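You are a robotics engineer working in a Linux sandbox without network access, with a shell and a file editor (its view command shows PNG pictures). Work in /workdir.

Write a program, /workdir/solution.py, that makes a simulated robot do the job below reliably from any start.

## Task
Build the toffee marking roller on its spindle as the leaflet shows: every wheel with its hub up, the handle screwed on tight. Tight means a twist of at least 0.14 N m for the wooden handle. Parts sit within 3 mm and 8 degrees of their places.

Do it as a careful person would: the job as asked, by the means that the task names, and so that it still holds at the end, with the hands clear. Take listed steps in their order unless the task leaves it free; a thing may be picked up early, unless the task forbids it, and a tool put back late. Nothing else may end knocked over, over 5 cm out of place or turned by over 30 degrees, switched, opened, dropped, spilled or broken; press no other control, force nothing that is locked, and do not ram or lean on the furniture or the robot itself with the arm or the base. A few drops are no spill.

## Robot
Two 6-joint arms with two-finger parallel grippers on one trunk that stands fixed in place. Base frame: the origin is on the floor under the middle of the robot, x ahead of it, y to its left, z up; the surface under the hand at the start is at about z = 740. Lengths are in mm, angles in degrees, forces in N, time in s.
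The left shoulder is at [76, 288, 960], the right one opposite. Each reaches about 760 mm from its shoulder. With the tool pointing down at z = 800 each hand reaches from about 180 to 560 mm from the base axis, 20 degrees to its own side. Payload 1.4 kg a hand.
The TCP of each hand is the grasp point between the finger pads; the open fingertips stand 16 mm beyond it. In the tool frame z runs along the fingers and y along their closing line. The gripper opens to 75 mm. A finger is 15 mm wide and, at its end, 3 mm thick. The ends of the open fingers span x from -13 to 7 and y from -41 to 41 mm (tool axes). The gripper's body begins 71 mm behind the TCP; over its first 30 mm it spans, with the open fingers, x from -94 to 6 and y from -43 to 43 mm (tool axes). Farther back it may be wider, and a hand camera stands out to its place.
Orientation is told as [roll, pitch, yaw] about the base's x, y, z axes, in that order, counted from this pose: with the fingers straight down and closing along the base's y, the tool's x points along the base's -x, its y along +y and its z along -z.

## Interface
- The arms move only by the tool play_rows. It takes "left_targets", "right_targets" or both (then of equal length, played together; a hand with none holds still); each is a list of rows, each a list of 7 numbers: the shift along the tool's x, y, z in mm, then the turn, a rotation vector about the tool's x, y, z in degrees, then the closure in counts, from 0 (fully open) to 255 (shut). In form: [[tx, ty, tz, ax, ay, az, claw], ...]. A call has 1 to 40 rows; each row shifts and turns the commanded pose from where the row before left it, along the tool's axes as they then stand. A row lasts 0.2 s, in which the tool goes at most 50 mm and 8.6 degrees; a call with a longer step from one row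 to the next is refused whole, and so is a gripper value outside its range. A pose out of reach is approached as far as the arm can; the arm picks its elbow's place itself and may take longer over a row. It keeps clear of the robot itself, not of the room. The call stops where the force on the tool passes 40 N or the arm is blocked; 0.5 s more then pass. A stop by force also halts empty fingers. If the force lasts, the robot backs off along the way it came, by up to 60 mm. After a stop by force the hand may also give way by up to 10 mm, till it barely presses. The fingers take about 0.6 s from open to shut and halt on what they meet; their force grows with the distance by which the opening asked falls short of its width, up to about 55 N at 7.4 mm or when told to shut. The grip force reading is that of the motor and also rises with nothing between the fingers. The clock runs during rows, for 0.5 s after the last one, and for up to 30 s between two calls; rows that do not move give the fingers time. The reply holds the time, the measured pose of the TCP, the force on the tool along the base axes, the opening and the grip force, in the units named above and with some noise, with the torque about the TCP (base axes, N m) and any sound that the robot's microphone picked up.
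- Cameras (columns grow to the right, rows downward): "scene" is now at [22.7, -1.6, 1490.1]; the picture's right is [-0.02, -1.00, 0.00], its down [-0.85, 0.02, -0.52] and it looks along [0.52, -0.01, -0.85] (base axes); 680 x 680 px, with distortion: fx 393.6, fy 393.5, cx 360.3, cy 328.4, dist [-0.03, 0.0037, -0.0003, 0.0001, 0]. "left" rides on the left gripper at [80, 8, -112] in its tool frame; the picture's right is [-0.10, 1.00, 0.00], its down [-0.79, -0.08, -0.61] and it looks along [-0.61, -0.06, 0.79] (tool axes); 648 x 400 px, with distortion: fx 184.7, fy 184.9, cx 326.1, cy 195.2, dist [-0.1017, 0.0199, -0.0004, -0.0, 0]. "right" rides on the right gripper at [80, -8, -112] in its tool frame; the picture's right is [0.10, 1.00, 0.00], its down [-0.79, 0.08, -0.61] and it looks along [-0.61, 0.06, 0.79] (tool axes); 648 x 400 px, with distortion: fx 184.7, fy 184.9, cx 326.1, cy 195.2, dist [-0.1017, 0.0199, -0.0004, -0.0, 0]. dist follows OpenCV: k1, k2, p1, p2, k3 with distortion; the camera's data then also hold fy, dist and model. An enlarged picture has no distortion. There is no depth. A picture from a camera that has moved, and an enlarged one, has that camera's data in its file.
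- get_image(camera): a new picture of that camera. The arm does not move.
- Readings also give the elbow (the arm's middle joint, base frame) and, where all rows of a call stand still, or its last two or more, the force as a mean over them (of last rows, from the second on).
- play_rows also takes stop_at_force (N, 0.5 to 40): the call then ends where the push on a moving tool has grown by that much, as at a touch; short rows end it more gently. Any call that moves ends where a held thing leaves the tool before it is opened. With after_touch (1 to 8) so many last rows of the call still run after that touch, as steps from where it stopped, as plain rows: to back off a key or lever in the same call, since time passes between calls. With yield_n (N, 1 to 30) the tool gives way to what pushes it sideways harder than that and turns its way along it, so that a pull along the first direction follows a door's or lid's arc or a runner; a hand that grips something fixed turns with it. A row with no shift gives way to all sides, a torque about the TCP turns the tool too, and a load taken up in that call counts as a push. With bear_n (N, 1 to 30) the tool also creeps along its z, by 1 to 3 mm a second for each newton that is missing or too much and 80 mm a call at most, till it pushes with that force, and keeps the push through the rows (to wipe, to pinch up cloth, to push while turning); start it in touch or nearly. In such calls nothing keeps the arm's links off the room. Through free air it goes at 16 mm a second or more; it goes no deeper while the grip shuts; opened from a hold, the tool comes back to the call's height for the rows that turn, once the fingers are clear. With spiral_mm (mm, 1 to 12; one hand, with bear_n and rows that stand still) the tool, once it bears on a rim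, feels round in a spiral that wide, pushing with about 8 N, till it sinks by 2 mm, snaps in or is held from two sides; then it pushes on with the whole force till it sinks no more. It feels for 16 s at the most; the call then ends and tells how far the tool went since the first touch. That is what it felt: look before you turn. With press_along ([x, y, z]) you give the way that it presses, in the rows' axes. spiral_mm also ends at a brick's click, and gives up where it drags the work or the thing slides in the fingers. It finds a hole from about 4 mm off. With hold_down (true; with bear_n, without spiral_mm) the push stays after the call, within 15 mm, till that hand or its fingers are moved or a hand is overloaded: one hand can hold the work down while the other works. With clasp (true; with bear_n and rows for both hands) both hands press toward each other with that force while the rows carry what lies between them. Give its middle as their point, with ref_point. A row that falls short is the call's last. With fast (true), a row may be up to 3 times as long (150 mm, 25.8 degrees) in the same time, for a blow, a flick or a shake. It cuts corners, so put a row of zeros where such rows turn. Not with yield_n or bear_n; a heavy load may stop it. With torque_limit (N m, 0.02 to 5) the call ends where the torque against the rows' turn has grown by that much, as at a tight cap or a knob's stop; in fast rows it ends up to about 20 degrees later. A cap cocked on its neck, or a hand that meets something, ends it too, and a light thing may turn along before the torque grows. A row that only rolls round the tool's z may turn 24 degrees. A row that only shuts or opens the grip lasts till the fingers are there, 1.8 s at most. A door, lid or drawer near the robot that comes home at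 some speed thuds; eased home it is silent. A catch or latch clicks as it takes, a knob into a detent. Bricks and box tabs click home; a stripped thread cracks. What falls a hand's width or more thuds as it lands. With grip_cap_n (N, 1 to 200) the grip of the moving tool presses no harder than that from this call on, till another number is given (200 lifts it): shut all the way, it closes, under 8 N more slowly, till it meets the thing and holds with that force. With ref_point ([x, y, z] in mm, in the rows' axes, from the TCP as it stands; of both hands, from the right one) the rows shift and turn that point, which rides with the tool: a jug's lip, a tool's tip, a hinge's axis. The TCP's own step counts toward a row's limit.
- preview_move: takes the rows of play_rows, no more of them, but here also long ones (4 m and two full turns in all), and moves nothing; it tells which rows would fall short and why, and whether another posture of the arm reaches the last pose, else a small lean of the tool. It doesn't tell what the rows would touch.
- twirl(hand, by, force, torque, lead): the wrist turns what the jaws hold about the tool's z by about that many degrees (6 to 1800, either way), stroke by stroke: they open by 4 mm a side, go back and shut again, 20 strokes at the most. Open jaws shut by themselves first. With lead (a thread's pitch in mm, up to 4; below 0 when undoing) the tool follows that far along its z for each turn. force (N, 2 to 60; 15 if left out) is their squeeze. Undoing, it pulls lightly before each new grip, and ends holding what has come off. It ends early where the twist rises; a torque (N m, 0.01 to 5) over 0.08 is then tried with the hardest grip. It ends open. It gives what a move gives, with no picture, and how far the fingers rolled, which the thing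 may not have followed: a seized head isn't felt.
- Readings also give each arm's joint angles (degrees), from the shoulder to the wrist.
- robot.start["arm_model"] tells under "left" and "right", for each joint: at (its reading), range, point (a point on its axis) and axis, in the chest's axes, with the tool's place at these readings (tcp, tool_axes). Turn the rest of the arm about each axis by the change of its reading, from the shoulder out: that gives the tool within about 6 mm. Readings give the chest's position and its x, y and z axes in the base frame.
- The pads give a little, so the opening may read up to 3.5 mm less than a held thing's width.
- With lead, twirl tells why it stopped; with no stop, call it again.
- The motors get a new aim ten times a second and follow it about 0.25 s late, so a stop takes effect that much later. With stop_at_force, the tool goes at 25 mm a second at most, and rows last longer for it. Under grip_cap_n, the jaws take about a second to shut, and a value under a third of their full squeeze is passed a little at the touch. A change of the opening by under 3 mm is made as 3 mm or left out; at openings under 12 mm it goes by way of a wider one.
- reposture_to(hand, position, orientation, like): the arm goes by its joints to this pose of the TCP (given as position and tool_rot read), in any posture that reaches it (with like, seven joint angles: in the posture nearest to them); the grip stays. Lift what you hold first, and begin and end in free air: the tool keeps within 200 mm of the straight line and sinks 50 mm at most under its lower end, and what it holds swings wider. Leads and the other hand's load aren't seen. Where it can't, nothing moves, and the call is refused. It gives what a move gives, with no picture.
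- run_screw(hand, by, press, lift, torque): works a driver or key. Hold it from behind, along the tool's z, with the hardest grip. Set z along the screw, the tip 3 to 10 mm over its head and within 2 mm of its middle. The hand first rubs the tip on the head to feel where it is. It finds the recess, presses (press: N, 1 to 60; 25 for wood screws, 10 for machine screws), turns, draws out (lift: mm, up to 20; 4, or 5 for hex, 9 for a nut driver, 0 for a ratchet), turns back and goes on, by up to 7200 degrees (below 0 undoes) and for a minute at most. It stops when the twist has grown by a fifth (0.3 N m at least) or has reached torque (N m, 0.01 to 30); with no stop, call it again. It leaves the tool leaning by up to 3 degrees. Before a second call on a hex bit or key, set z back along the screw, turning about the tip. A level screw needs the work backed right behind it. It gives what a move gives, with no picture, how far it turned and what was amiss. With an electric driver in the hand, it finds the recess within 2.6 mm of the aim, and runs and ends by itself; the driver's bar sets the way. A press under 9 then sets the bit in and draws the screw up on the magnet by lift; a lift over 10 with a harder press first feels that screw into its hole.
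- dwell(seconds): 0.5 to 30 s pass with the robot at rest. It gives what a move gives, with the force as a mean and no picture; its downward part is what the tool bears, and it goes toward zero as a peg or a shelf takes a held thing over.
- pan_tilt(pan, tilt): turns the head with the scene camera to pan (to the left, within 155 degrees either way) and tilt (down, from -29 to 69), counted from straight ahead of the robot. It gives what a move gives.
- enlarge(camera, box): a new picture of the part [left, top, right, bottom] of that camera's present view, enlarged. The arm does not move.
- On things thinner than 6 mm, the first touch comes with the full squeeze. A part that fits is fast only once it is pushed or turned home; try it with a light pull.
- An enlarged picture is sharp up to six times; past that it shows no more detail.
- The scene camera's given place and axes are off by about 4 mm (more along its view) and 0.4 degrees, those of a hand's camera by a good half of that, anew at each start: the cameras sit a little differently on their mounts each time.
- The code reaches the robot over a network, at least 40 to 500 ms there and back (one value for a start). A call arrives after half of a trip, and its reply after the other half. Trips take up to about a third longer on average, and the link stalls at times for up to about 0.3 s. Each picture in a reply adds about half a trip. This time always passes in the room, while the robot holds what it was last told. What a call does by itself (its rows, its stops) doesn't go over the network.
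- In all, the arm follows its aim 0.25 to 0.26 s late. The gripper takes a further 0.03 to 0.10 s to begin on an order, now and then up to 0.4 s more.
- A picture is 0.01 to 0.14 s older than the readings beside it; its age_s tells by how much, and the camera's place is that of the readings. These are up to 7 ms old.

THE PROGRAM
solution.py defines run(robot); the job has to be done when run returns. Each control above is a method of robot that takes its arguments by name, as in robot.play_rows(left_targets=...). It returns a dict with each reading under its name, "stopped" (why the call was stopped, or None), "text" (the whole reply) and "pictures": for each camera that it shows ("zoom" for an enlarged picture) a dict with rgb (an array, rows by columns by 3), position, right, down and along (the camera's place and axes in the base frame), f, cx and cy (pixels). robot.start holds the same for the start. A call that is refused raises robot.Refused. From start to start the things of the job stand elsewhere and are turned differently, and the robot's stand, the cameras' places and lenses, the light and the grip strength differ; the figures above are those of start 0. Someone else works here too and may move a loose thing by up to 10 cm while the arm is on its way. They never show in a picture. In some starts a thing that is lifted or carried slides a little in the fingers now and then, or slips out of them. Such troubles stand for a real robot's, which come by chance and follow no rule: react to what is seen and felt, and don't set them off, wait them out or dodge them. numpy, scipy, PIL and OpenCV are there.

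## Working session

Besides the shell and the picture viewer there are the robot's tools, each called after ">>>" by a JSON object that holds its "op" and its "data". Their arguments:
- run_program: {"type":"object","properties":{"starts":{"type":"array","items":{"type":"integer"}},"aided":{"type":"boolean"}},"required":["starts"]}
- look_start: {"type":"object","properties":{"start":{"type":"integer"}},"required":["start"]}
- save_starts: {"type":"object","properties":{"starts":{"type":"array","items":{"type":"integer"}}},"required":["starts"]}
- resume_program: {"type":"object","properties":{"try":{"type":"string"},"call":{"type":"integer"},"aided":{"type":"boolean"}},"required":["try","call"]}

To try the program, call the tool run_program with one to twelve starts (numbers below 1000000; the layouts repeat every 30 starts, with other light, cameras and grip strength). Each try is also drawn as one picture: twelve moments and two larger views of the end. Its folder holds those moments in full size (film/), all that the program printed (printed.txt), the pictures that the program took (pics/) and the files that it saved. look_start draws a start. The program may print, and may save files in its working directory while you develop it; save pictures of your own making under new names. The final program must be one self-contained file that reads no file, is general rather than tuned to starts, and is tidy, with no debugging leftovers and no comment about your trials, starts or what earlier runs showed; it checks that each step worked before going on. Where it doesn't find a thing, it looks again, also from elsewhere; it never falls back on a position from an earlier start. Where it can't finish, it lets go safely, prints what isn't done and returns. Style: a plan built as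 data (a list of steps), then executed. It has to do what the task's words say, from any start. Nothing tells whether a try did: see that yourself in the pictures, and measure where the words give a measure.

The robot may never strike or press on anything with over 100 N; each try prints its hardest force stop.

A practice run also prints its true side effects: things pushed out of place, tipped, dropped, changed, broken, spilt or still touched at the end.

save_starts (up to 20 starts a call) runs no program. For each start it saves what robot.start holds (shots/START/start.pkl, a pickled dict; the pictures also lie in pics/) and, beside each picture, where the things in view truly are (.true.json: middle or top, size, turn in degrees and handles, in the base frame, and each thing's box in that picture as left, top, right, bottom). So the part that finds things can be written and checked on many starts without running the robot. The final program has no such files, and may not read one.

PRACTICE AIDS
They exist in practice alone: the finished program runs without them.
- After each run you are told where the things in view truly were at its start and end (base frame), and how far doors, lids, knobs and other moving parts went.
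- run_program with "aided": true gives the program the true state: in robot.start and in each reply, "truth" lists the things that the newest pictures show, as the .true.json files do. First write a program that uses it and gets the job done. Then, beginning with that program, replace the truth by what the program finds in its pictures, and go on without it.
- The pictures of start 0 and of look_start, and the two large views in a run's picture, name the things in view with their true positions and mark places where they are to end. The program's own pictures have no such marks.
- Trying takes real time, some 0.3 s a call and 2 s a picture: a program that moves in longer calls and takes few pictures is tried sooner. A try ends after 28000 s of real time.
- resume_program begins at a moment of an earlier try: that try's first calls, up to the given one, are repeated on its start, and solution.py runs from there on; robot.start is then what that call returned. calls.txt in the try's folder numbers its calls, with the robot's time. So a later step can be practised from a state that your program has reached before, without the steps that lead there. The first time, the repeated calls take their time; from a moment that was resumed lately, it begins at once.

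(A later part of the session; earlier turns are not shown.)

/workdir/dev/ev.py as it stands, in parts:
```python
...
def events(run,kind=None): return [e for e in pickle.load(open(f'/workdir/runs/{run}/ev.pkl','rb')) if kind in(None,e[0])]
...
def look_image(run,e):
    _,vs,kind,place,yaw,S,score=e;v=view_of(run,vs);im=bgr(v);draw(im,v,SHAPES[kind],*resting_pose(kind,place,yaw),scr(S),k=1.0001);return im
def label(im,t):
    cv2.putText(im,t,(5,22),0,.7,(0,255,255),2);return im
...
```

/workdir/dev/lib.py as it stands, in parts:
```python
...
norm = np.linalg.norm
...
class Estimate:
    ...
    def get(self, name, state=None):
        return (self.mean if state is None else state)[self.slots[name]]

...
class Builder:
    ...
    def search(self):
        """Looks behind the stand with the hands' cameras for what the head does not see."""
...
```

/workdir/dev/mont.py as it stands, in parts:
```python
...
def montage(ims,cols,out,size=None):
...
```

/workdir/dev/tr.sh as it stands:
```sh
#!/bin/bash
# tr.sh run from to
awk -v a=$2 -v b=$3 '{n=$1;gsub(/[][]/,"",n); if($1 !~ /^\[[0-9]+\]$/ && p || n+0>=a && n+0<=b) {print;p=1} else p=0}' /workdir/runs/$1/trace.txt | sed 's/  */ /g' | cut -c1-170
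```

>>> {"op": "run_program", "data": {"starts": [8,28,18,7,26,1,14,29,17,23,25,11], "aided": true}}

```text
start 8: the program ran to its end; ended at 728 s after 448 calls; force stops 0; side effects: none; picture: runs/023_start8/film.png
truly, at the start (base frame, mm): brass marking wheel middle [493.0, 276.0, 747.0], turned -149.0 degrees; long red spacer middle [390.0, -131.0, 753.0], turned -79.0 degrees; brass marking wheel middle [387.0, 140.0, 747.0], turned -140.0 degrees; short blue spacer middle [505.0, -167.0, 747.0], turned -134.0 degrees; brass marking wheel middle [580.0, -100.0, 747.0], turned 174.0 degrees; short blue spacer middle [556.0, 47.0, 747.0], turned 46.0 degrees; brass marking wheel middle [344.0, 267.0, 747.0], turned 160.0 degrees; long red spacer middle [431.0, -47.0, 753.0], turned -103.0 degrees; brass marking wheel middle [322.0, 27.0, 747.0], turned -87.0 degrees; steel collar middle [509.0, 174.0, 745.0], turned 72.0 degrees; wooden handle middle [375.0, -227.0, 752.0], turned -163.0 degrees; roller spindle middle [480.0, 50.0, 881.0], turned -90.0 degrees
truly, at the end (base frame, mm): brass marking wheel middle [493.0, 276.0, 747.0], turned -149.0 degrees; long red spacer middle [390.0, -131.0, 753.0], turned -79.0 degrees; brass marking wheel middle [481.0, 50.0, 881.0], turned -140.0 degrees; short blue spacer middle [481.0, 50.0, 895.0], turned -140.0 degrees; brass marking wheel middle [481.0, 50.0, 909.0], turned -176.0 degrees; short blue spacer middle [556.0, 47.0, 747.0], turned 46.0 degrees; brass marking wheel middle [344.0, 267.0, 747.0], turned 160.0 degrees; long red spacer middle [481.0, 50.0, 861.0], turned -104.0 degrees; brass marking wheel middle [481.0, 50.0, 841.0], turned -104.0 degrees; steel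 collar middle [509.0, 174.0, 745.0], turned 72.0 degrees; wooden handle middle [375.0, -227.0, 752.0], turned -163.0 degrees
[288] the short blue spacer is no longer where it was
[318] the short blue spacer is no longer where it was
[347] the short blue spacer is no longer where it was
[376] the short blue spacer is no longer where it was
[405] the short blue spacer is no longer where it was
[436] the short blue spacer is no longer where it was
Not done: slide on a short blue spacer; slide on a marking wheel; slide on a long red spacer; slide on a marking wheel; slide on a steel collar; screw the handle on tight

start 28: the program ran to its end; ended at 633 s after 443 calls; force stops 0; side effects: none; picture: runs/023_start28/film.png
truly, at the start (base frame, mm): brass marking wheel middle [389.0, -72.0, 747.0], turned -30.0 degrees; long red spacer middle [510.0, -284.0, 753.0], turned 93.0 degrees; brass marking wheel middle [394.0, 119.0, 747.0], turned 143.0 degrees; brass marking wheel middle [630.0, 155.0, 747.0], turned 57.0 degrees; short blue spacer middle [447.0, -232.0, 747.0], turned -23.0 degrees; brass marking wheel middle [545.0, 70.0, 747.0], turned -84.0 degrees; long red spacer middle [670.0, -83.0, 753.0], turned -75.0 degrees; brass marking wheel middle [496.0, 265.0, 747.0], turned -65.0 degrees; steel collar middle [653.0, -230.0, 745.0], turned 55.0 degrees; wooden handle middle [360.0, -212.0, 752.0], turned -95.0 degrees; roller spindle middle [530.0, -50.0, 881.0], turned -90.0 degrees
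truly, at the end (base frame, mm): brass marking wheel middle [531.0, -50.0, 841.0], turned -44.0 degrees; long red spacer middle [531.0, -50.0, 861.0], turned 100.0 degrees; brass marking wheel middle [531.0, -49.0, 881.0], turned 122.0 degrees; short blue spacer middle [610.0, -60.0, 747.0], turned 33.0 degrees; brass marking wheel middle [630.0, 155.0, 747.0], turned 57.0 degrees; short blue spacer middle [531.0, -50.0, 895.0], turned -3.0 degrees; brass marking wheel middle [531.0, -49.0, 909.0], turned -61.0 degrees; long red spacer middle [670.0, -83.0, 753.0], turned -75.0 degrees; brass marking wheel middle [496.0, 265.0, 747.0], turned -65.0 degrees; steel collar middle [653.0, -230.0, 745.0], turned 55.0 degrees; wooden handle middle [360.0, -212.0, 752.0], turned -95.0 degrees
[291] the short blue spacer is no longer where it was
[319] the short blue spacer is no longer where it was
[347] the short blue spacer is no longer where it was
[375] the short blue spacer is no longer where it was
[403] the short blue spacer is no longer where it was
[431] the short blue spacer is no longer where it was
Not done: slide on a short blue spacer; slide on a marking wheel; slide on a long red spacer; slide on a marking wheel; slide on a steel collar; screw the handle on tight

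start 18: the program ran to its end; ended at 635 s after 416 calls; force stops 0; side effects: none; picture: runs/023_start18/film.png
truly, at the start (base frame, mm): brass marking wheel middle [544.0, -238.0, 747.0], turned 99.0 degrees; long red spacer middle [753.0, 38.0, 753.0], turned -4.0 degrees; brass marking wheel middle [391.0, 101.0, 747.0], turned 148.0 degrees; short blue spacer middle [409.0, -199.0, 747.0], turned -106.0 degrees; brass marking wheel middle [539.0, 111.0, 747.0], turned -53.0 degrees; short blue spacer middle [459.0, -246.0, 747.0], turned -8.0 degrees; brass marking wheel middle [432.0, -39.0, 747.0], turned -169.0 degrees; long red spacer middle [664.0, -24.0, 753.0], turned 172.0 degrees; brass marking wheel middle [565.0, 249.0, 747.0], turned 48.0 degrees; steel collar middle [708.0, -162.0, 745.0], turned 147.0 degrees; wooden handle middle [678.0, -230.0, 752.0], turned -24.0 degrees; roller spindle middle [580.0, -100.0, 881.0], turned -90.0 degrees
truly, at the end (base frame, mm): brass marking wheel middle [581.0, -100.0, 881.0], turned 113.0 degrees; long red spacer middle [779.0, -26.0, 753.0], turned 149.0 degrees; brass marking wheel middle [581.0, -100.0, 909.0], turned 127.0 degrees; short blue spacer middle [581.0, -100.0, 895.0], turned -103.0 degrees; brass marking wheel middle [580.0, -100.0, 937.0], turned -87.0 degrees; short blue spacer middle [581.0, -100.0, 923.0], turned 16.0 degrees; brass marking wheel middle [581.0, -100.0, 841.0], turned 166.0 degrees; long red spacer middle [581.0, -100.0, 861.0], turned -158.0 degrees; brass marking wheel middle [565.0, 249.0, 747.0], turned 48.0 degrees; steel collar middle [708.0, -162.0, 745.0], turned 147.0 degrees; wooden handle middle [678.0, -230.0, 752.0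], turned -24.0 degrees
[389] the long red spacer is not in the fingers
[396] no hand gets at the long red spacer
[400] no hand gets at the long red spacer
[404] no hand gets at the long red spacer
[408] no hand gets at the long red spacer
[412] no hand gets at the long red spacer
Not done: slide on a long red spacer; slide on a marking wheel; slide on a steel collar; screw the handle on tight

start 7: the program ran to its end; ended at 1361 s after 714 calls; force stops 0; side effects: none; picture: runs/023_start7/film.png
truly, at the start (base frame, mm): brass marking wheel middle [460.0, 107.0, 747.0], turned 29.0 degrees; long red spacer middle [608.0, -81.0, 753.0], turned 27.0 degrees; brass marking wheel middle [414.0, 283.0, 747.0], turned 91.0 degrees; short blue spacer middle [377.0, 176.0, 747.0], turned -121.0 degrees; brass marking wheel middle [534.0, -164.0, 747.0], turned 113.0 degrees; short blue spacer middle [547.0, -276.0, 747.0], turned -73.0 degrees; brass marking wheel middle [623.0, 25.0, 747.0], turned 10.0 degrees; long red spacer middle [465.0, -173.0, 753.0], turned -75.0 degrees; brass marking wheel middle [408.0, -16.0, 747.0], turned 44.0 degrees; steel collar middle [464.0, -319.0, 745.0], turned 152.0 degrees; wooden handle middle [579.0, -359.0, 752.0], turned 73.0 degrees; roller spindle middle [530.0, -50.0, 881.0], turned -90.0 degrees
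truly, at the end (base frame, mm): brass marking wheel middle [530.0, -50.0, 909.0], turned 45.0 degrees; long red spacer middle [530.0, -50.0, 957.0], turned 60.0 degrees; brass marking wheel middle [530.0, -50.0, 937.0], turned 57.0 degrees; short blue spacer middle [530.0, -50.0, 923.0], turned -154.0 degrees; brass marking wheel middle [530.0, -50.0, 881.0], turned 133.0 degrees; short blue spacer middle [530.0, -50.0, 895.0], turned -47.0 degrees; brass marking wheel middle [530.0, -50.0, 977.0], turned 30.0 degrees; long red spacer middle [530.0, -50.0, 861.0], turned -70.0 degrees; brass marking wheel middle [530.0, -50.0, 841.0], turned 26.0 degrees; steel collar middle [530.0, -50.0, 989.0], turned 179.0 degrees; wooden handle middle [530.0, -50.0, 1037.0], turned -109.0 degrees
[239] stopped in row 5 (right hand): the held thing left the tool; the commanded pose is now the measured one
The roller is built.

start 26: the program ran to its end; ended at 1024 s after 652 calls; force stops 0; side effects: none; picture: runs/023_start26/film.png
truly, at the start (base frame, mm): brass marking wheel middle [537.0, -88.0, 747.0], turned -86.0 degrees; long red spacer middle [426.0, -290.0, 753.0], turned -68.0 degrees; brass marking wheel middle [464.0, 217.0, 747.0], turned -113.0 degrees; short blue spacer middle [576.0, 4.0, 747.0], turned 34.0 degrees; brass marking wheel middle [559.0, 115.0, 747.0], turned 157.0 degrees; short blue spacer middle [499.0, -180.0, 747.0], turned 61.0 degrees; brass marking wheel middle [356.0, 26.0, 747.0], turned 101.0 degrees; long red spacer middle [656.0, -175.0, 753.0], turned -104.0 degrees; brass marking wheel middle [474.0, 313.0, 747.0], turned 176.0 degrees; steel collar middle [418.0, -195.0, 745.0], turned 130.0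 degrees; wooden handle middle [521.0, -261.0, 752.0], turned 122.0 degrees; roller spindle middle [480.0, 0.0, 881.0], turned -90.0 degrees
truly, at the end (base frame, mm): brass marking wheel middle [480.0, 0.0, 977.0], turned -77.0 degrees; long red spacer middle [480.0, 0.0, 861.0], turned -39.0 degrees; brass marking wheel middle [480.0, 0.0, 881.0], turned -147.0 degrees; short blue spacer middle [480.0, 0.0, 923.0], turned 90.0 degrees; brass marking wheel middle [480.0, 0.0, 909.0], turned 140.0 degrees; short blue spacer middle [480.0, 0.0, 895.0], turned 69.0 degrees; brass marking wheel middle [480.0, 0.0, 841.0], turned 83.0 degrees; long red spacer middle [480.0, 0.0, 957.0], turned -68.0 degrees; brass marking wheel middle [480.0, 0.0, 937.0], turned 140.0 degrees; steel collar middle [480.0, 0.0, 989.0], turned 146.0 degrees; wooden handle middle [480.0, 0.0, 1037.0], turned -102.0 degrees
[247] stopped in row 6 (left hand): the held thing left the tool; the commanded pose is now the measured one
The roller is built.

start 1: the program ran to its end; ended at 957 s after 649 calls; force stops 0; side effects: none; picture: runs/023_start1/film.png
truly, at the start (base frame, mm): brass marking wheel middle [344.0, -163.0, 747.0], turned 127.0 degrees; long red spacer middle [511.0, -250.0, 753.0], turned -136.0 degrees; brass marking wheel middle [444.0, -154.0, 747.0], turned -138.0 degrees; short blue spacer middle [679.0, -297.0, 747.0], turned -149.0 degrees; brass marking wheel middle [555.0, 132.0, 747.0], turned -131.0 degrees; short blue spacer middle [365.0, -268.0, 747.0], turned -108.0 degrees; brass marking wheel middle [452.0, 34.0, 747.0], turned 57.0 degrees; long red spacer middle [464.0, -333.0, 753.0], turned -137.0 degrees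; brass marking wheel middle [472.0, 324.0, 747.0], turned 118.0 degrees; steel collar middle [441.0, -282.0, 745.0], turned -4.0 degrees; wooden handle middle [607.0, -78.0, 752.0], turned -101.0 degrees; roller spindle middle [530.0, -50.0, 881.0], turned -90.0 degrees
truly, at the end (base frame, mm): brass marking wheel middle [530.0, -50.0, 937.0], turned 98.0 degrees; long red spacer middle [530.0, -50.0, 861.0], turned -147.0 degrees; brass marking wheel middle [530.0, -50.0, 841.0], turned -131.0 degrees; short blue spacer middle [530.0, -50.0, 895.0], turned -117.0 degrees; brass marking wheel middle [530.0, -50.0, 909.0], turned -154.0 degrees; short blue spacer middle [530.0, -50.0, 923.0], turned -46.0 degrees; brass marking wheel middle [530.0, -50.0, 881.0], turned 60.0 degrees; long red spacer middle [530.0, -50.0, 957.0], turned -43.0 degrees; brass marking wheel middle [530.0, -50.0, 977.0], turned 71.0 degrees; steel collar middle [530.0, -50.0, 989.0], turned 21.0 degrees; wooden handle middle [530.0, -50.0, 1037.0], turned -110.0 degrees
The roller is built.

start 14: the program ran to its end; ended at 1104 s after 668 calls; force stops 0; side effects: none; picture: runs/023_start14/film.png
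truly, at the start (base frame, mm): brass marking wheel middle [261.0, -75.0, 747.0], turned 17.0 degrees; long red spacer middle [390.0, -92.0, 753.0], turned -139.0 degrees; brass marking wheel middle [399.0, 202.0, 747.0], turned 88.0 degrees; short blue spacer middle [347.0, -189.0, 747.0], turned 137.0 degrees; brass marking wheel middle [452.0, 118.0, 747.0], turned -110.0 degrees; short blue spacer middle [457.0, -142.0, 747.0], turned -80.0 degrees; brass marking wheel middle [314.0, 132.0, 747.0], turned -161.0 degrees; long red spacer middle [223.0, -189.0, 753.0], turned -57.0 degrees; brass marking wheel middle [294.0, 231.0, 747.0], turned -143.0 degrees; steel collar middle [459.0, -238.0, 745.0], turned -22.0 degrees; wooden handle middle [488.0, -26.0, 752.0], turned -50.0 degrees; roller spindle middle [380.0, 0.0, 881.0], turned -90.0 degrees
truly, at the end (base frame, mm): brass marking wheel middle [380.0, 0.0, 909.0], turned 61.0 degrees; brass marking wheel middle [380.0, 0.0, 937.0], turned 86.0 degrees; short blue spacer middle [380.0, 0.0, 923.0], turned 113.0 degrees; brass marking wheel middle [380.0, 0.0, 881.0], turned -164.0 degrees; brass marking wheel middle [380.0, 0.0, 841.0], turned -156.0 degrees; long red spacer middle [380.0, 0.0, 957.0], turned 50.0 degrees; brass marking wheel middle [380.0, 0.0, 977.0], turned -119.0 degrees; steel collar middle [380.0, 0.0, 989.0], turned 8.0 degrees; wooden handle middle [380.0, 0.0, 1037.0], turned -93.0 degrees
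[492] the wooden handle is no longer where it was
The roller is built.

start 29: the program ran to its end; ended at 1247 s after 924 calls; force stops 0; side effects: none; picture: runs/023_start29/film.png
truly, at the start (base frame, mm): brass marking wheel middle [405.0, 115.0, 747.0], turned -2.0 degrees; long red spacer middle [532.0, -277.0, 753.0], turned -117.0 degrees; brass marking wheel middle [374.0, 283.0, 747.0], turned -136.0 degrees; short blue spacer middle [362.0, -217.0, 747.0], turned 178.0 degrees; brass marking wheel middle [486.0, -133.0, 747.0], turned -162.0 degrees; short blue spacer middle [601.0, -95.0, 747.0], turned -68.0 degrees; brass marking wheel middle [660.0, -5.0, 747.0], turned 32.0 degrees; long red spacer middle [425.0, -210.0, 753.0], turned 6.0 degrees; brass marking wheel middle [597.0, 213.0, 747.0], turned -2.0 degrees; steel collar middle [382.0, -25.0, 745.0], turned -48.0 degrees; wooden handle middle [428.0, -405.0, 752.0], turned 19.0 degrees
truly, at the end (base frame, mm): brass marking wheel middle [531.0, -50.0, 841.0], turned -8.0 degrees; long red spacer middle [531.0, -50.0, 861.0], turned -87.0 degrees; brass marking wheel middle [530.0, -50.0, 977.0], turned 142.0 degrees; short blue spacer middle [531.0, -50.0, 895.0], turned -116.0 degrees; brass marking wheel middle [531.0, -50.0, 881.0], turned 172.0 degrees; brass marking wheel middle [530.0, -50.0, 937.0], turned 35.0 degrees; long red spacer middle [530.0, -50.0, 957.0], turned 22.0 degrees; brass marking wheel middle [531.0, -50.0, 909.0], turned -37.0 degrees; steel collar middle [530.0, -50.0, 989.0], turned -39.0 degrees; wooden handle middle [371.0, 72.0, 752.0], turned 162.0 degrees
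[66] the marking wheel is no longer where it was
[568] the fingers did not get around the wooden handle
[631] the fingers did not get around the wooden handle
[694] the fingers did not get around the wooden handle
[757] the fingers did not get around the wooden handle
[822] the fingers did not get around the wooden handle
[912] the handle did not go onto the rod
Not done: screw the handle on tight

start 17: the program ran to its end; ended at 1109 s after 666 calls; force stops 0; side effects: none; picture: runs/023_start17/film.png
truly, at the start (base frame, mm): brass marking wheel middle [366.0, 127.0, 747.0], turned -41.0 degrees; long red spacer middle [530.0, -254.0, 753.0], turned -166.0 degrees; brass marking wheel middle [469.0, 54.0, 747.0], turned -176.0 degrees; short blue spacer middle [523.0, -134.0, 747.0], turned 105.0 degrees; brass marking wheel middle [382.0, 40.0, 747.0], turned 88.0 degrees; short blue spacer middle [473.0, -264.0, 747.0], turned 40.0 degrees; brass marking wheel middle [499.0, 263.0, 747.0], turned 17.0 degrees; long red spacer middle [430.0, -27.0, 753.0], turned 100.0 degrees; brass marking wheel middle [631.0, 170.0, 747.0], turned 48.0 degrees; steel collar middle [697.0, -118.0, 745.0], turned -89.0 degrees; wooden handle middle [574.0, -168.0, 752.0], turned 78.0 degrees; roller spindle middle [530.0, -50.0, 881.0], turned -90.0 degrees
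truly, at the end (base frame, mm): brass marking wheel middle [530.0, -50.0, 881.0], turned -83.0 degrees; long red spacer middle [530.0, -50.0, 957.0], turned -148.0 degrees; brass marking wheel middle [530.0, -50.0, 909.0], turned -177.0 degrees; short blue spacer middle [530.0, -50.0, 923.0], turned 64.0 degrees; brass marking wheel middle [530.0, -50.0, 841.0], turned 61.0 degrees; short blue spacer middle [530.0, -50.0, 895.0], turned 61.0 degrees; brass marking wheel middle [530.0, -50.0, 937.0], turned -16.0 degrees; long red spacer middle [530.0, -50.0, 861.0], turned 97.0 degrees; brass marking wheel middle [530.0, -50.0, 977.0], turned 23.0 degrees; steel collar middle [530.0, -50.0, 989.0], turned -64.0 degrees; wooden handle middle [530.0, -50.0, 1037.0], turned -110.0 degrees
The roller is built.

start 23: the program ran to its end; ended at 1066 s after 665 calls; force stops 0; side effects: none; picture: runs/023_start23/film.png
truly, at the start (base frame, mm): brass marking wheel middle [434.0, -106.0, 747.0], turned -9.0 degrees; long red spacer middle [450.0, -41.0, 753.0], turned 162.0 degrees; brass marking wheel middle [370.0, 85.0, 747.0], turned -121.0 degrees; short blue spacer middle [613.0, -94.0, 747.0], turned -144.0 degrees; brass marking wheel middle [479.0, 63.0, 747.0], turned -122.0 degrees; short blue spacer middle [488.0, -185.0, 747.0], turned -76.0 degrees; brass marking wheel middle [575.0, 220.0, 747.0], turned -89.0 degrees; long red spacer middle [502.0, -237.0, 753.0], turned 152.0 degrees; brass marking wheel middle [582.0, 52.0, 747.0], turned -165.0 degrees; steel collar middle [667.0, -127.0, 745.0], turned 68.0 degrees; wooden handle middle [332.0, -23.0, 752.0], turned -106.0 degrees; roller spindle middle [530.0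, -50.0, 881.0], turned -90.0 degrees
truly, at the end (base frame, mm): brass marking wheel middle [530.0, -50.0, 841.0], turned -11.0 degrees; long red spacer middle [530.0, -50.0, 957.0], turned 163.0 degrees; brass marking wheel middle [530.0, -50.0, 881.0], turned -141.0 degrees; brass marking wheel middle [530.0, -50.0, 937.0], turned -82.0 degrees; short blue spacer middle [530.0, -50.0, 895.0], turned -66.0 degrees; brass marking wheel middle [530.0, -50.0, 909.0], turned -112.0 degrees; long red spacer middle [530.0, -50.0, 861.0], turned 97.0 degrees; brass marking wheel middle [530.0, -50.0, 977.0], turned 180.0 degrees; steel collar middle [530.0, -50.0, 989.0], turned 78.0 degrees; wooden handle middle [530.0, -50.0, 1037.0], turned -108.0 degrees
[241] stopped in row 6 (right hand): the held thing left the tool; the commanded pose is now the measured one
The roller is built.

start 25: the program ran to its end; ended at 1261 s after 944 calls; force stops 0; side effects: none; picture: runs/023_start25/film.png
truly, at the start (base frame, mm): brass marking wheel middle [460.0, 61.0, 747.0], turned -83.0 degrees; long red spacer middle [566.0, -166.0, 753.0], turned 89.0 degrees; brass marking wheel middle [631.0, 161.0, 747.0], turned 46.0 degrees; short blue spacer middle [657.0, -301.0, 747.0], turned 26.0 degrees; brass marking wheel middle [526.0, 298.0, 747.0], turned -173.0 degrees; short blue spacer middle [440.0, -153.0, 747.0], turned 130.0 degrees; brass marking wheel middle [355.0, 8.0, 747.0], turned -2.0 degrees; long red spacer middle [440.0, -31.0, 753.0], turned -127.0 degrees; brass marking wheel middle [351.0, 153.0, 747.0], turned -125.0 degrees; steel collar middle [645.0, -64.0, 745.0], turned -131.0 degrees; wooden handle middle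 [414.0, -263.0, 752.0], turned -37.0 degrees; roller spindle middle [530.0, -50.0, 881.0], turned -90.0 degrees
truly, at the end (base frame, mm): brass marking wheel middle [531.0, -50.0, 881.0], turned -96.0 degrees; long red spacer middle [531.0, -50.0, 957.0], turned 118.0 degrees; brass marking wheel middle [530.0, -50.0, 977.0], turned 23.0 degrees; short blue spacer middle [531.0, -50.0, 923.0], turned 57.0 degrees; brass marking wheel middle [531.0, -50.0, 937.0], turned 144.0 degrees; short blue spacer middle [531.0, -50.0, 895.0], turned 136.0 degrees; brass marking wheel middle [531.0, -50.0, 841.0], turned -8.0 degrees; long red spacer middle [531.0, -50.0, 861.0], turned -116.0 degrees; brass marking wheel middle [531.0, -50.0, 909.0], turned -152.0 degrees; steel collar middle [530.0, -50.0, 989.0], turned -136.0 degrees; wooden handle middle [371.0, -89.0, 752.0], turned 33.0 degrees
[620] the fingers did not get around the wooden handle
[684] the fingers did not get around the wooden handle
[748] the fingers did not get around the wooden handle
[811] the fingers did not get around the wooden handle
[874] the fingers did not get around the wooden handle
[938] the fingers did not get around the wooden handle
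Not done: screw the handle on tight

start 11: the program ran to its end; ended at 1069 s after 668 calls; force stops 0; side effects: none; picture: runs/023_start11/film.png
truly, at the start (base frame, mm): brass marking wheel middle [335.0, -115.0, 747.0], turned 65.0 degrees; long red spacer middle [598.0, -81.0, 753.0], turned -157.0 degrees; brass marking wheel middle [382.0, 136.0, 747.0], turned 64.0 degrees; short blue spacer middle [553.0, -13.0, 747.0], turned -165.0 degrees; brass marking wheel middle [554.0, 204.0, 747.0], turned 105.0 degrees; short blue spacer middle [295.0, -230.0, 747.0], turned -118.0 degrees; brass marking wheel middle [315.0, 281.0, 747.0], turned -72.0 degrees; long red spacer middle [547.0, 74.0, 753.0], turned -57.0 degrees; brass marking wheel middle [321.0, 25.0, 747.0], turned -136.0 degrees; steel collar middle [685.0, -95.0, 745.0], turned -88.0 degrees; wooden handle middle [238.0, 138.0, 752.0], turned 135.0 degrees; roller spindle middle [430.0, 0.0, 881.0], turned -90.0 degrees
truly, at the end (base frame, mm): brass marking wheel middle [430.0, 0.0, 937.0], turned 77.0 degrees; long red spacer middle [430.0, 0.0, 861.0], turned -143.0 degrees; brass marking wheel middle [430.0, 0.0, 909.0], turned 51.0 degrees; short blue spacer middle [430.0, 0.0, 895.0], turned -123.0 degrees; brass marking wheel middle [430.0, 0.0, 881.0], turned 67.0 degrees; short blue spacer middle [430.0, 0.0, 923.0], turned -166.0 degrees; brass marking wheel middle [430.0, 0.0, 977.0], turned -125.0 degrees; long red spacer middle [430.0, 0.0, 957.0], turned -58.0 degrees; brass marking wheel middle [430.0, 0.0, 841.0], turned -143.0 degrees; steel collar middle [430.0, 0.0, 989.0], turned -85.0 degrees; wooden handle middle [430.0, 0.0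, 1037.0], turned 171.0 degrees
[507] stopped in row 6 (right hand): the held thing left the tool; the commanded pose is now the measured one
[516] the wooden handle is no longer where it was
The roller is built.
```

```bash
cd /workdir/dev; ./tr.sh 023_start8 270 290 | grep -v scan; ./tr.sh 023_start28 274 292| grep -v scan;  ./tr.sh 023_start18 368 389| grep -v scan; ./tr.sh 023_start25 540 621 | grep -v scan
```

```text
[271] look blue 4 0.73 fit-pred [ 0.9 0.1 -1.7] corner-place [-7.1 2.7 31.9] 
[275] settle True 4 [-1.7 -0.2 -0.2] [-3.6, 2.3, 0.7]
[287] settle True 12 [-2.1 -0.1 -1.5] [0.7, -1.0, -0.4]
[288] not right blue 0.00
[288] TROUBLE in look_at the short blue spacer is no longer where it was
[288] TROUBLE the short blue spacer is no longer where it was
[288] get_clear left 38.4 [72.8 -1.4 20.4] False
[290] get_clear right 49.5 [-64.4 -53.7 208.5] False
[274] settle True 6 [-0.2 -0.2 -0.9] [2.7, 1.5, 0.5]
[275] side right wheel [ 0. 0.3 -0.2] score 0.54 seen 0.83
[275] side right rod [-0.2 0. 0. ] score 1.10 seen 1.00
[276] side left wheel [ 3.8 1.3 -0.4] score 0.52 seen 0.62
[276] side left rod [0.8 0. 0. ] score 1.01 seen 1.00
[276] aim [-2.5 -1.8 0. ] foot-aim [-0.3 -0.1 5.5] tilt 45.3 TRUE [0. 0. 5.] 0
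[281] settle False 5 [-1.8 -1.4 -5. ] [2.1, 1.4, -0.6]
[287] side right wheel [ 0.4 0.4 -0.2] score 0.54 seen 0.93
[287] seated True
[287] DONE wheel 392.2
[287] MOUNT blue
[287] pick blue 10 [612.2 -58. 740. ] right az 9 tilt 25 lean 12 along -0 merit -5
[291] not right blue 0.00
[291] TROUBLE in look_at the short blue spacer is no longer where it was
[291] TROUBLE the short blue spacer is no longer where it was
[291] get_clear left 75.0 [-46.5 82.1 332.1] False
[292] get_clear right 38.6 [ 78.3 -16.4 63.8] False
[371] settle False 5 [-0.5 -0.4 -4.3] [0.7, 0.2, -1.3]
[377] side right wheel [-1.2 0.7 0.2] score 0.52 seen 0.93
[377] seated True
[377] DONE wheel 577.0
[377] MOUNT red
[377] pick red 4 [750.6 45.8 740. ] left az -43 tilt 57 lean 30 along -4 merit 7
[381] look red 4 0.60 fit-pred [-0.6 -0.1 -0.9] corner-place [-4.4 0.5 55. ] 
[383] look red 4 0.76 fit-pred [ 0.6 2.2 -1.7] corner-place [-2.3 1.4 33.4] 
[385] settle True 2 [-0.3 -1.3 1.7] [2.4, -0.6, -0.5]
[387] settle True 2 [-1.1 -1.6 0.9] [-0.1, 0.3, 0.0]
[388] look red 4 0.86 fit-pred [0. 0.5 0.1] corner-place [-3.9 1. 14.8] 
[389] TROUBLE in pick the long red spacer is not in the fingers
[389] TROUBLE the long red spacer is not in the fingers
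[389] get_clear left 0.0 [160. 142.6 32.3] True
[540] look handle 7 0.61 fit-pred [ 1.6 -1.9 -2.9] corner-place [-4.7 -8.5 53.5] 143.10082371471714
[542] look handle 7 0.54 fit-pred [ 1.8 0. -2.7] corner-place [ 0.3 0.8 19.6] 143.6554011751894
[545] settle True 3 [ 0.5 -0.4 1.1] [0.0, 0.3, 0.5]
[548] settle True 3 [-0.5 0.1 1.1] [0.3, 0.0, 0.3]
[549] look handle 7 0.62 fit-pred [ 2.1 -0.3 -1.3] corner-place [-1.9 0.8 3.2] 143.73560194908967
[551] picked 23.4 [-35.6 0. 29.6] -59.9
[551] set down {'to_mount': True}
[551] spot (array([377.2, -84.8, 740. ]), np.float64(-145.83615879941684), Grasp(hand='right', kind='handle', azimuth=np.int64(180), tilt=np.float64(30.083274382639985), 
[556] settle True 2 [-1.4 -1. 1.4] [0.7, 0.6, 0.4]
[562] pick handle 12 [377.1 -85.5 740. ] left az 0 tilt 0 lean 0 along 7 merit 44
[566] look handle 12 0.66 fit-pred [-0.4 -7.2 3.5] corner-place [ 0.9 4.5 40.9] -147.52793599931962
[568] look handle 12 0.65 fit-pred [-1.5 -4.2 2.7] corner-place [ 0.8 2.6 16.5] -147.27731953549036
[572] settle True 4 [ 0.6 -1. 2.4] [-1.6, 1.9, 0.2]
[587] settle False 15 [0.3 0.8 3.9] [-1.2, 1.0, 0.7]
[588] look handle 12 0.64 fit-pred [ 1.1 -1.6 3. ] corner-place [-0.4 0.9 5.7] -147.10837714741768
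[603] settle False 15 [-0.4 0.6 3.9] [-1.4, 1.6, 1.4]
[604] look handle 12 0.65 fit-pred [ 0.5 -1.8 2.8] corner-place [-1.1 0.6 5.7] -147.19163217832616
[619] settle False 15 [ 0.9 -0.6 3.8] [-1.5, 1.9, 0.4]
[620] look handle 12 0.66 fit-pred [ 0.5 -1.1 2.6] corner-place [ 0.3 -0.8 5.7] -147.0101718648273
[620] TROUBLE in pick the fingers did not get around the wooden handle
[620] TROUBLE the fingers did not get around the wooden handle
[620] get_clear left 36.8 [-164.9 -48.1 21.3] False
```

```bash
cd /workdir/dev; ./tr.sh 023_start8 262 271 | grep -E "pick|look"; python3 - <<'E'
from ev import *
ims=[]
for run,ns in (('023_start8',(271,288)),('023_start28',(291,)),('023_start18',(388,)),('023_start25',(588,))):
    for e in events(run,'look'):
        if e[1]['n'] in ns: ims.append(label(look_image(run,e),run[4:]+' '+str(e[1]['n'])))
montage(ims,3,'/workdir/pics/m.png',(480,296))
L=pickle.load(open('../runs/023_start18/log.pkl','rb'))
for n in range(386,391):
    c,k,r,p=L[n];print(n,c,r.get('left_width'),r.get('left_position'),r.get('left_ft_force'),[(t['centre'],t['tilt']) for t in r.get('truth',[]) if 'red' in t['name']])
E
```

```text
[265] pick blue 4 [558.1 35.6 740. ] left az -19 tilt 18 lean -10 along -0 merit 5
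[269] look blue 4 0.47 fit-pred [ 7.5 -3.3 0.5] corner-place [-1. -0.5 44.5] 
[271] look blue 4 0.73 fit-pred [ 0.9 0.1 -1.7] corner-place [-7.1 2.7 31.9] 
386 play_rows 42.0 [738.0, 39.6, 775.6] [-0.1, 0.3, 0.0] [([753.0, 38.0, 753.0], 0), ([581.0, -100.0, 861.0], 0)]
387 enlarge None None None [([753.0, 38.0, 753.0], 0), ([581.0, -100.0, 861.0], 0)]
388 play_rows 0.0 [741.7, 38.8, 781.7] [1.9, -0.5, -0.5] [([779.0, -26.0, 753.0], 0), ([581.0, -100.0, 861.0], 0)]
389 play_rows 36.9 [741.1, 38.7, 781.1] [-3.3, 1.6, 0.2] [([779.0, -26.0, 753.0], 0), ([581.0, -100.0, 861.0], 0)]
390 play_rows 36.9 [741.9, 39.4, 821.9] [10.0, -4.5, -2.7] [([779.0, -26.0, 753.0], 0), ([581.0, -100.0, 861.0], 0)]
```

View /workdir/pics/m.png

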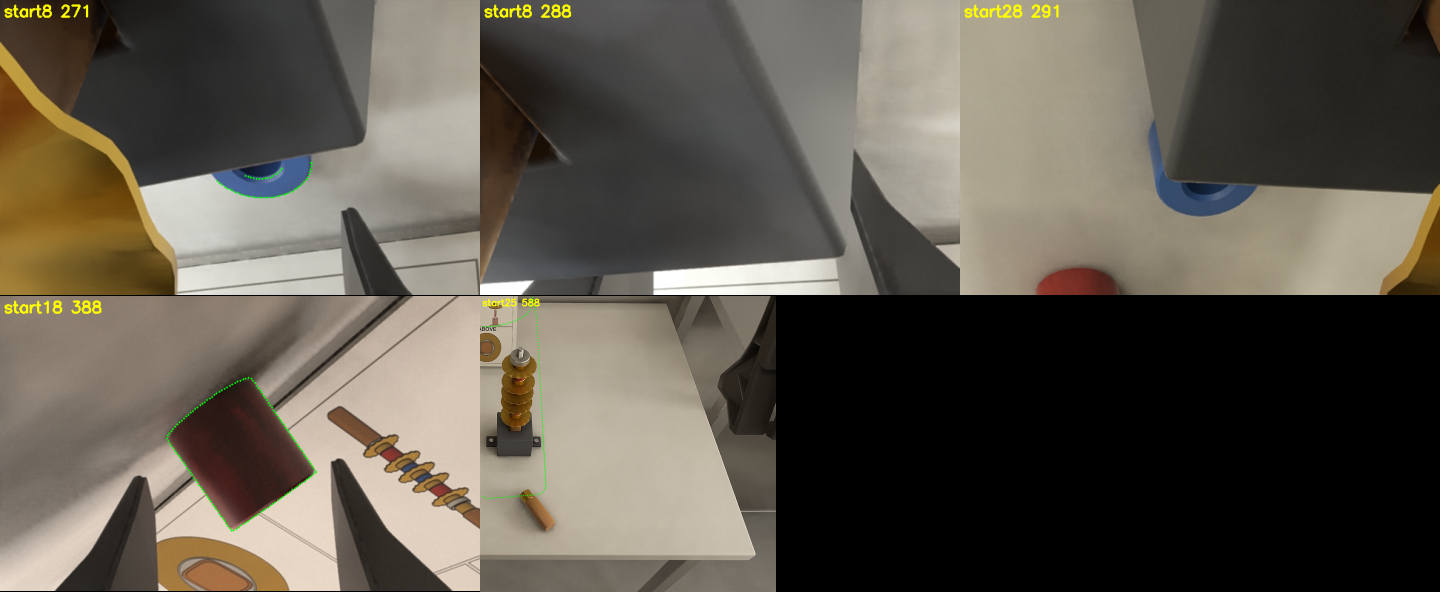

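```bash
cd /workdir/dev; python3 - <<'E'
from ev import *
L=pickle.load(open('../runs/023_start8/log.pkl','rb'))
for e in events('023_start8','look'):
    if e[1]['n'] in (269,271,288):
        st=[s for s in e[5]][-1][2];print(e[1]['n'],e[1]['position']-st,norm((e[1]['position']-st)[:2]),e[3]-st)
for n in range(267,275):
    c,k,r,p=L[n]
    if 'left_position' in r: print(n,c,r['left_position'],r['left_joint angles'],r['left_ft_force'],np.sum(k.get('left_targets',[[0]]),0).round(1))
L=pickle.load(open('../runs/023_start25/log.pkl','rb'))
for n in list(range(567,580))+[586]:
    c,k,r,p=L[n]
    if 'left_position' in r: print(n,c,r['left_position'],r['left_joint angles'],r['left_ft_force'],np.sum(k.get('left_targets',[[0]]),0).round(1)[:6])
E
./tr.sh 023_start29 500 570 | grep -E "pick|look|settle"; ./tr.sh 023_start29 835 924 | grep -E "pick|aim|settle|TROU|depth" | tail -12
```

```text
269 [-14.32  49.89 144.93] 51.908156486541166 [82.95 -7.75  0.5 ]
271 [-22.36  53.81 125.45] 58.27277311553339 [77.35 -4.58 -1.69]
288 [-23.36  52.19  96.62] 57.18063604804903 [76.54 -4.67  0.  ]
267 reposture_to [559.6, 50.4, 802.2] [24.1, 74.8, 0.0, 25.7, 61.6, 83.4, 6.5] [-4.4, 2.3, 0.7] [0]
269 play_rows [553.8, 53.5, 788.9] [24.0, 71.7, 0.0, 35.0, 56.0, 83.4, 6.5] [-5.6, 2.4, -0.9] [  1.1   2.1  10.5   0.1  -1.1   0.1 496. ]
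271 play_rows [557.6, 52.1, 773.2] [24.0, 73.4, 0.0, 35.2, 53.6, 83.4, 6.5] [-4.9, 2.0, 1.4] [ 19.5   6.2  34.6  -0.3   2.4  -0.3 372. ]
272 play_rows [557.9, 52.2, 773.1] [24.0, 73.5, 0.0, 35.1, 53.6, 83.4, 6.5] [-4.8, 2.2, 1.5] [  1.   -0.4   0.8  -0.    0.4  -0.8 372. ]
273 play_rows [556.2, 52.4, 766.0] [24.0, 74.4, 0.0, 34.8, 53.6, 83.4, 6.8] [-5.2, 2.1, 1.1] [  1.6   0.5   3.7  -0.    0.3  -0.2 372. ]
274 play_rows [556.0, 51.5, 766.3] [24.1, 74.4, 0.0, 34.8, 53.6, 83.4, 6.8] [-3.6, 2.3, 0.7] [ -4.4  -1.7 -11.7   0.1  -0.6   0.4 124. ]
568 play_rows [365.2, -98.8, 766.8] [58.1, 63.9, 0.0, 56.1, 60.4, 91.5, -92.5] [-0.4, 2.2, 1.4] [-0.4  3.5  5.3 -0.6  0.  -1.5]
569 play_rows [363.5, -101.6, 764.5] [58.4, 63.7, 0.0, 56.9, 59.1, 91.5, -92.5] [2.0, -1.9, 0.9] [-1.4  1.3 -5.  -0.8  0.   0.7]
570 play_rows [363.5, -101.3, 764.0] [58.4, 63.8, 0.0, 56.9, 59.1, 91.5, -92.5] [0.3, -1.7, 0.6] [ 2.2 -3.3  5.   1.  -0.  -0.7]
571 play_rows [363.7, -101.2, 764.2] [58.4, 63.8, 0.0, 56.9, 59.2, 91.5, -92.6] [-1.6, 1.9, 0.2] [ 0.7  4.3 -9.8 -1.2  0.1  0.4]
572 play_rows [362.7, -99.8, 761.6] [58.4, 63.7, 0.0, 57.6, 58.7, 91.5, -92.6] [3.5, -6.2, 4.5] [-0.2 -0.5  7.1 -0.2  0.   1.3]
573 play_rows [362.6, -100.0, 761.4] [58.4, 63.7, 0.0, 57.6, 58.7, 91.5, -92.6] [1.5, -2.7, 3.6] [-0.   0.2  2.2 -0.2  0.   0.2]
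574 play_rows [362.7, -99.9, 761.4] [58.4, 63.5, 0.0, 58.0, 58.3, 91.5, -93.0] [2.9, -6.0, 6.2] [-0.   0.1  2.1 -0.2  0.   0.2]
575 play_rows [362.7, -99.8, 761.1] [58.4, 63.7, 0.0, 57.8, 58.5, 91.5, -92.9] [-3.8, 6.5, 3.2] [ 0.  -0.6 -0.5  1.  -0.1 -1.7]
576 play_rows [363.0, -99.6, 761.5] [58.4, 63.6, 0.0, 58.0, 58.4, 91.5, -92.9] [1.8, -2.9, 3.6] [ 0.1  1.  -3.8 -1.   0.   0.3]
577 play_rows [362.9, -99.6, 761.1] [58.4, 63.6, 0.0, 57.9, 58.5, 91.5, -92.9] [-2.2, 5.0, 2.9] [ 0.1 -2.3  4.8  1.2 -0.1 -0. ]
578 play_rows [363.4, -99.6, 761.4] [58.3, 63.6, 0.0, 57.9, 58.4, 91.5, -92.9] [0.0, 0.4, 3.1] [ 0.2  3.6 -5.5 -1.3  0.1  0.9]
579 play_rows [362.8, -100.2, 761.5] [58.4, 63.6, 0.0, 57.9, 58.4, 91.5, -92.9] [-0.3, 1.2, 2.7] [-1.4  0.3  1.4 -0.3  0.  -0.1]
586 play_rows [363.5, -99.5, 761.7] [58.3, 63.9, 0.0, 57.2, 59.0, 91.6, -92.7] [-1.2, 1.0, 0.7] [ 0.3 -3.1 -3.6  0.9 -0.  -0.2]
[500] picked 23.3 [-34.7 0. 29.6] -59.8
[505] settle True 2 [-0.7 0. 1.1] [0.1, 0.8, -0.4]
[511] pick handle 12 [364.7 -80.3 740. ] left az 0 tilt 0 lean 0 along 7 merit 44
[515] look handle 12 0.65 fit-pred [-1.5 -3.8 3.9] corner-place [ 4.4 0.7 42.9] -145.45926804315206
[517] look handle 12 0.67 fit-pred [-1.6 -3.1 3.4] corner-place [ 2.1 1.1 17.8] -145.46867972428083
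[520] settle True 3 [-0.5 -0.3 0.3] [-1.8, 3.3, -0.5]
[535] settle False 15 [ 0.3 -0.2 3.7] [1.7, -3.2, 2.8]
[536] look handle 12 0.65 fit-pred [ 1.2 -0.7 3.9] corner-place [-0.3 -0.3 5.5] -145.17875679052418
[551] settle False 15 [ 0.4 -0.4 3.2] [-3.1, 3.8, 1.3]
[552] look handle 12 0.66 fit-pred [0.9 0.2 3.5] corner-place [-0.1 -0.8 5.1] -145.20392408513774
[567] settle False 15 [1.2 0.1 3.2] [-2.9, 3.1, 1.2]
[568] look handle 12 0.66 fit-pred [1.5 0.5 3.3] corner-place [ 0.6 -0.4 5.1] -144.95932692188794
[568] TROUBLE in pick the fingers did not get around the wooden handle
[839] settle True 5 [ 2. -0.5 2.7] [-1.3, 2.6, 0.4]
[854] settle False 15 [ 1.2 -0.9 2.8] [1.2, -1.1, 2.2]
[870] settle False 15 [ 1.2 -0.7 2.6] [-0.5, 1.5, 1.6]
[886] settle False 15 [ 1. -0.7 2.4] [-1.4, 2.7, -0.3]
[889] picked 23.3 [47.5 -0. 8.4] 89.7
[896] aim [6.5 5.4 0. ] foot-aim [-7.7 -3.2 20.6] tilt 87.5 TRUE [-9. -5. 18.] 3
[903] settle True 6 [-0.8 0.1 -1.4] [-1.3, 2.1, -1.1]
[905] aim [6.4 5.2 0. ] foot-aim [-0.7 0.3 4. ] tilt 86.9 TRUE [-1. -1. 2.] 0
[910] settle False 5 [ 0.7 -1.3 6.8] [-1.4, 0.7, 0.0]
[912] TROUBLE in screw_on the handle did not go onto the rod
[912] TROUBLE the handle did not go onto the rod
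[919] settle True 2 [-1.4 -0.6 0.9] [0.1, -1.0, 0.7]
```

```bash
cd /workdir/dev; python3 - <<'E'
import re,glob,numpy as np
rows=[];ent=[]
num=lambda s:np.array(s.split(),float)
for f in sorted(glob.glob('../runs/02[013]_*/trace.txt')):
    res=None;st=0
    for l in open(f):
        if m:=re.search(r'pick (\w+) \d+ \[.*?\] (\w+) az (\S+) tilt (\S+)',l): kind,hand,az,tilt=m[1],m[2],float(m[3]),float(m[4]);st=0
        if m:=re.search(r'look \w+ \d+ \S+ fit-pred \[(.*?)\] corner-place \[(.*?)\]',l): res=num(m[1]);cp=num(m[2])
        if 'picked' in l: st=1
        if st==1 and (m:=re.search(r'aim \[.*?\] foot-aim \[(.*?)\] tilt \S+ TRUE \[(.*?)\]',l)): 
            fa,tr=num(m[1]),num(m[2]);st=0
            if kind!='handle': rows.append((res[2],res[:2]@(np.cos(np.radians(az)),np.sin(np.radians(az))),sunk,tr[2]-fa[2],cp[2]))
        if st==1 and (m:=re.search(r'side %s %s \[(.*?)\]'%(hand,kind),l)): sunk=num(m[1])[1]
R=np.array(rows);R=R[abs(R[:,2])<6];print(len(R),'resz,res along,sunk,true-est z,cornerz',R.mean(0).round(2),R.std(0).round(2));print(np.corrcoef(R.T).round(2));print(np.polyfit(R[:,0],R[:,2],1))
E
```

```text
255 resz,res along,sunk,true-est z,cornerz [ 0.41  0.75  0.52 -1.28  4.51] [1.08 1.75 0.97 1.42 1.98]
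[[ 1.   -0.42  0.65  0.06  0.11]
 [-0.42  1.   -0.06 -0.09  0.  ]
 [ 0.65 -0.06  1.   -0.    0.17]
 [ 0.06 -0.09 -0.    1.   -0.25]
 [ 0.11  0.    0.17 -0.25  1.  ]]
[0.5835558  0.28539912]
```

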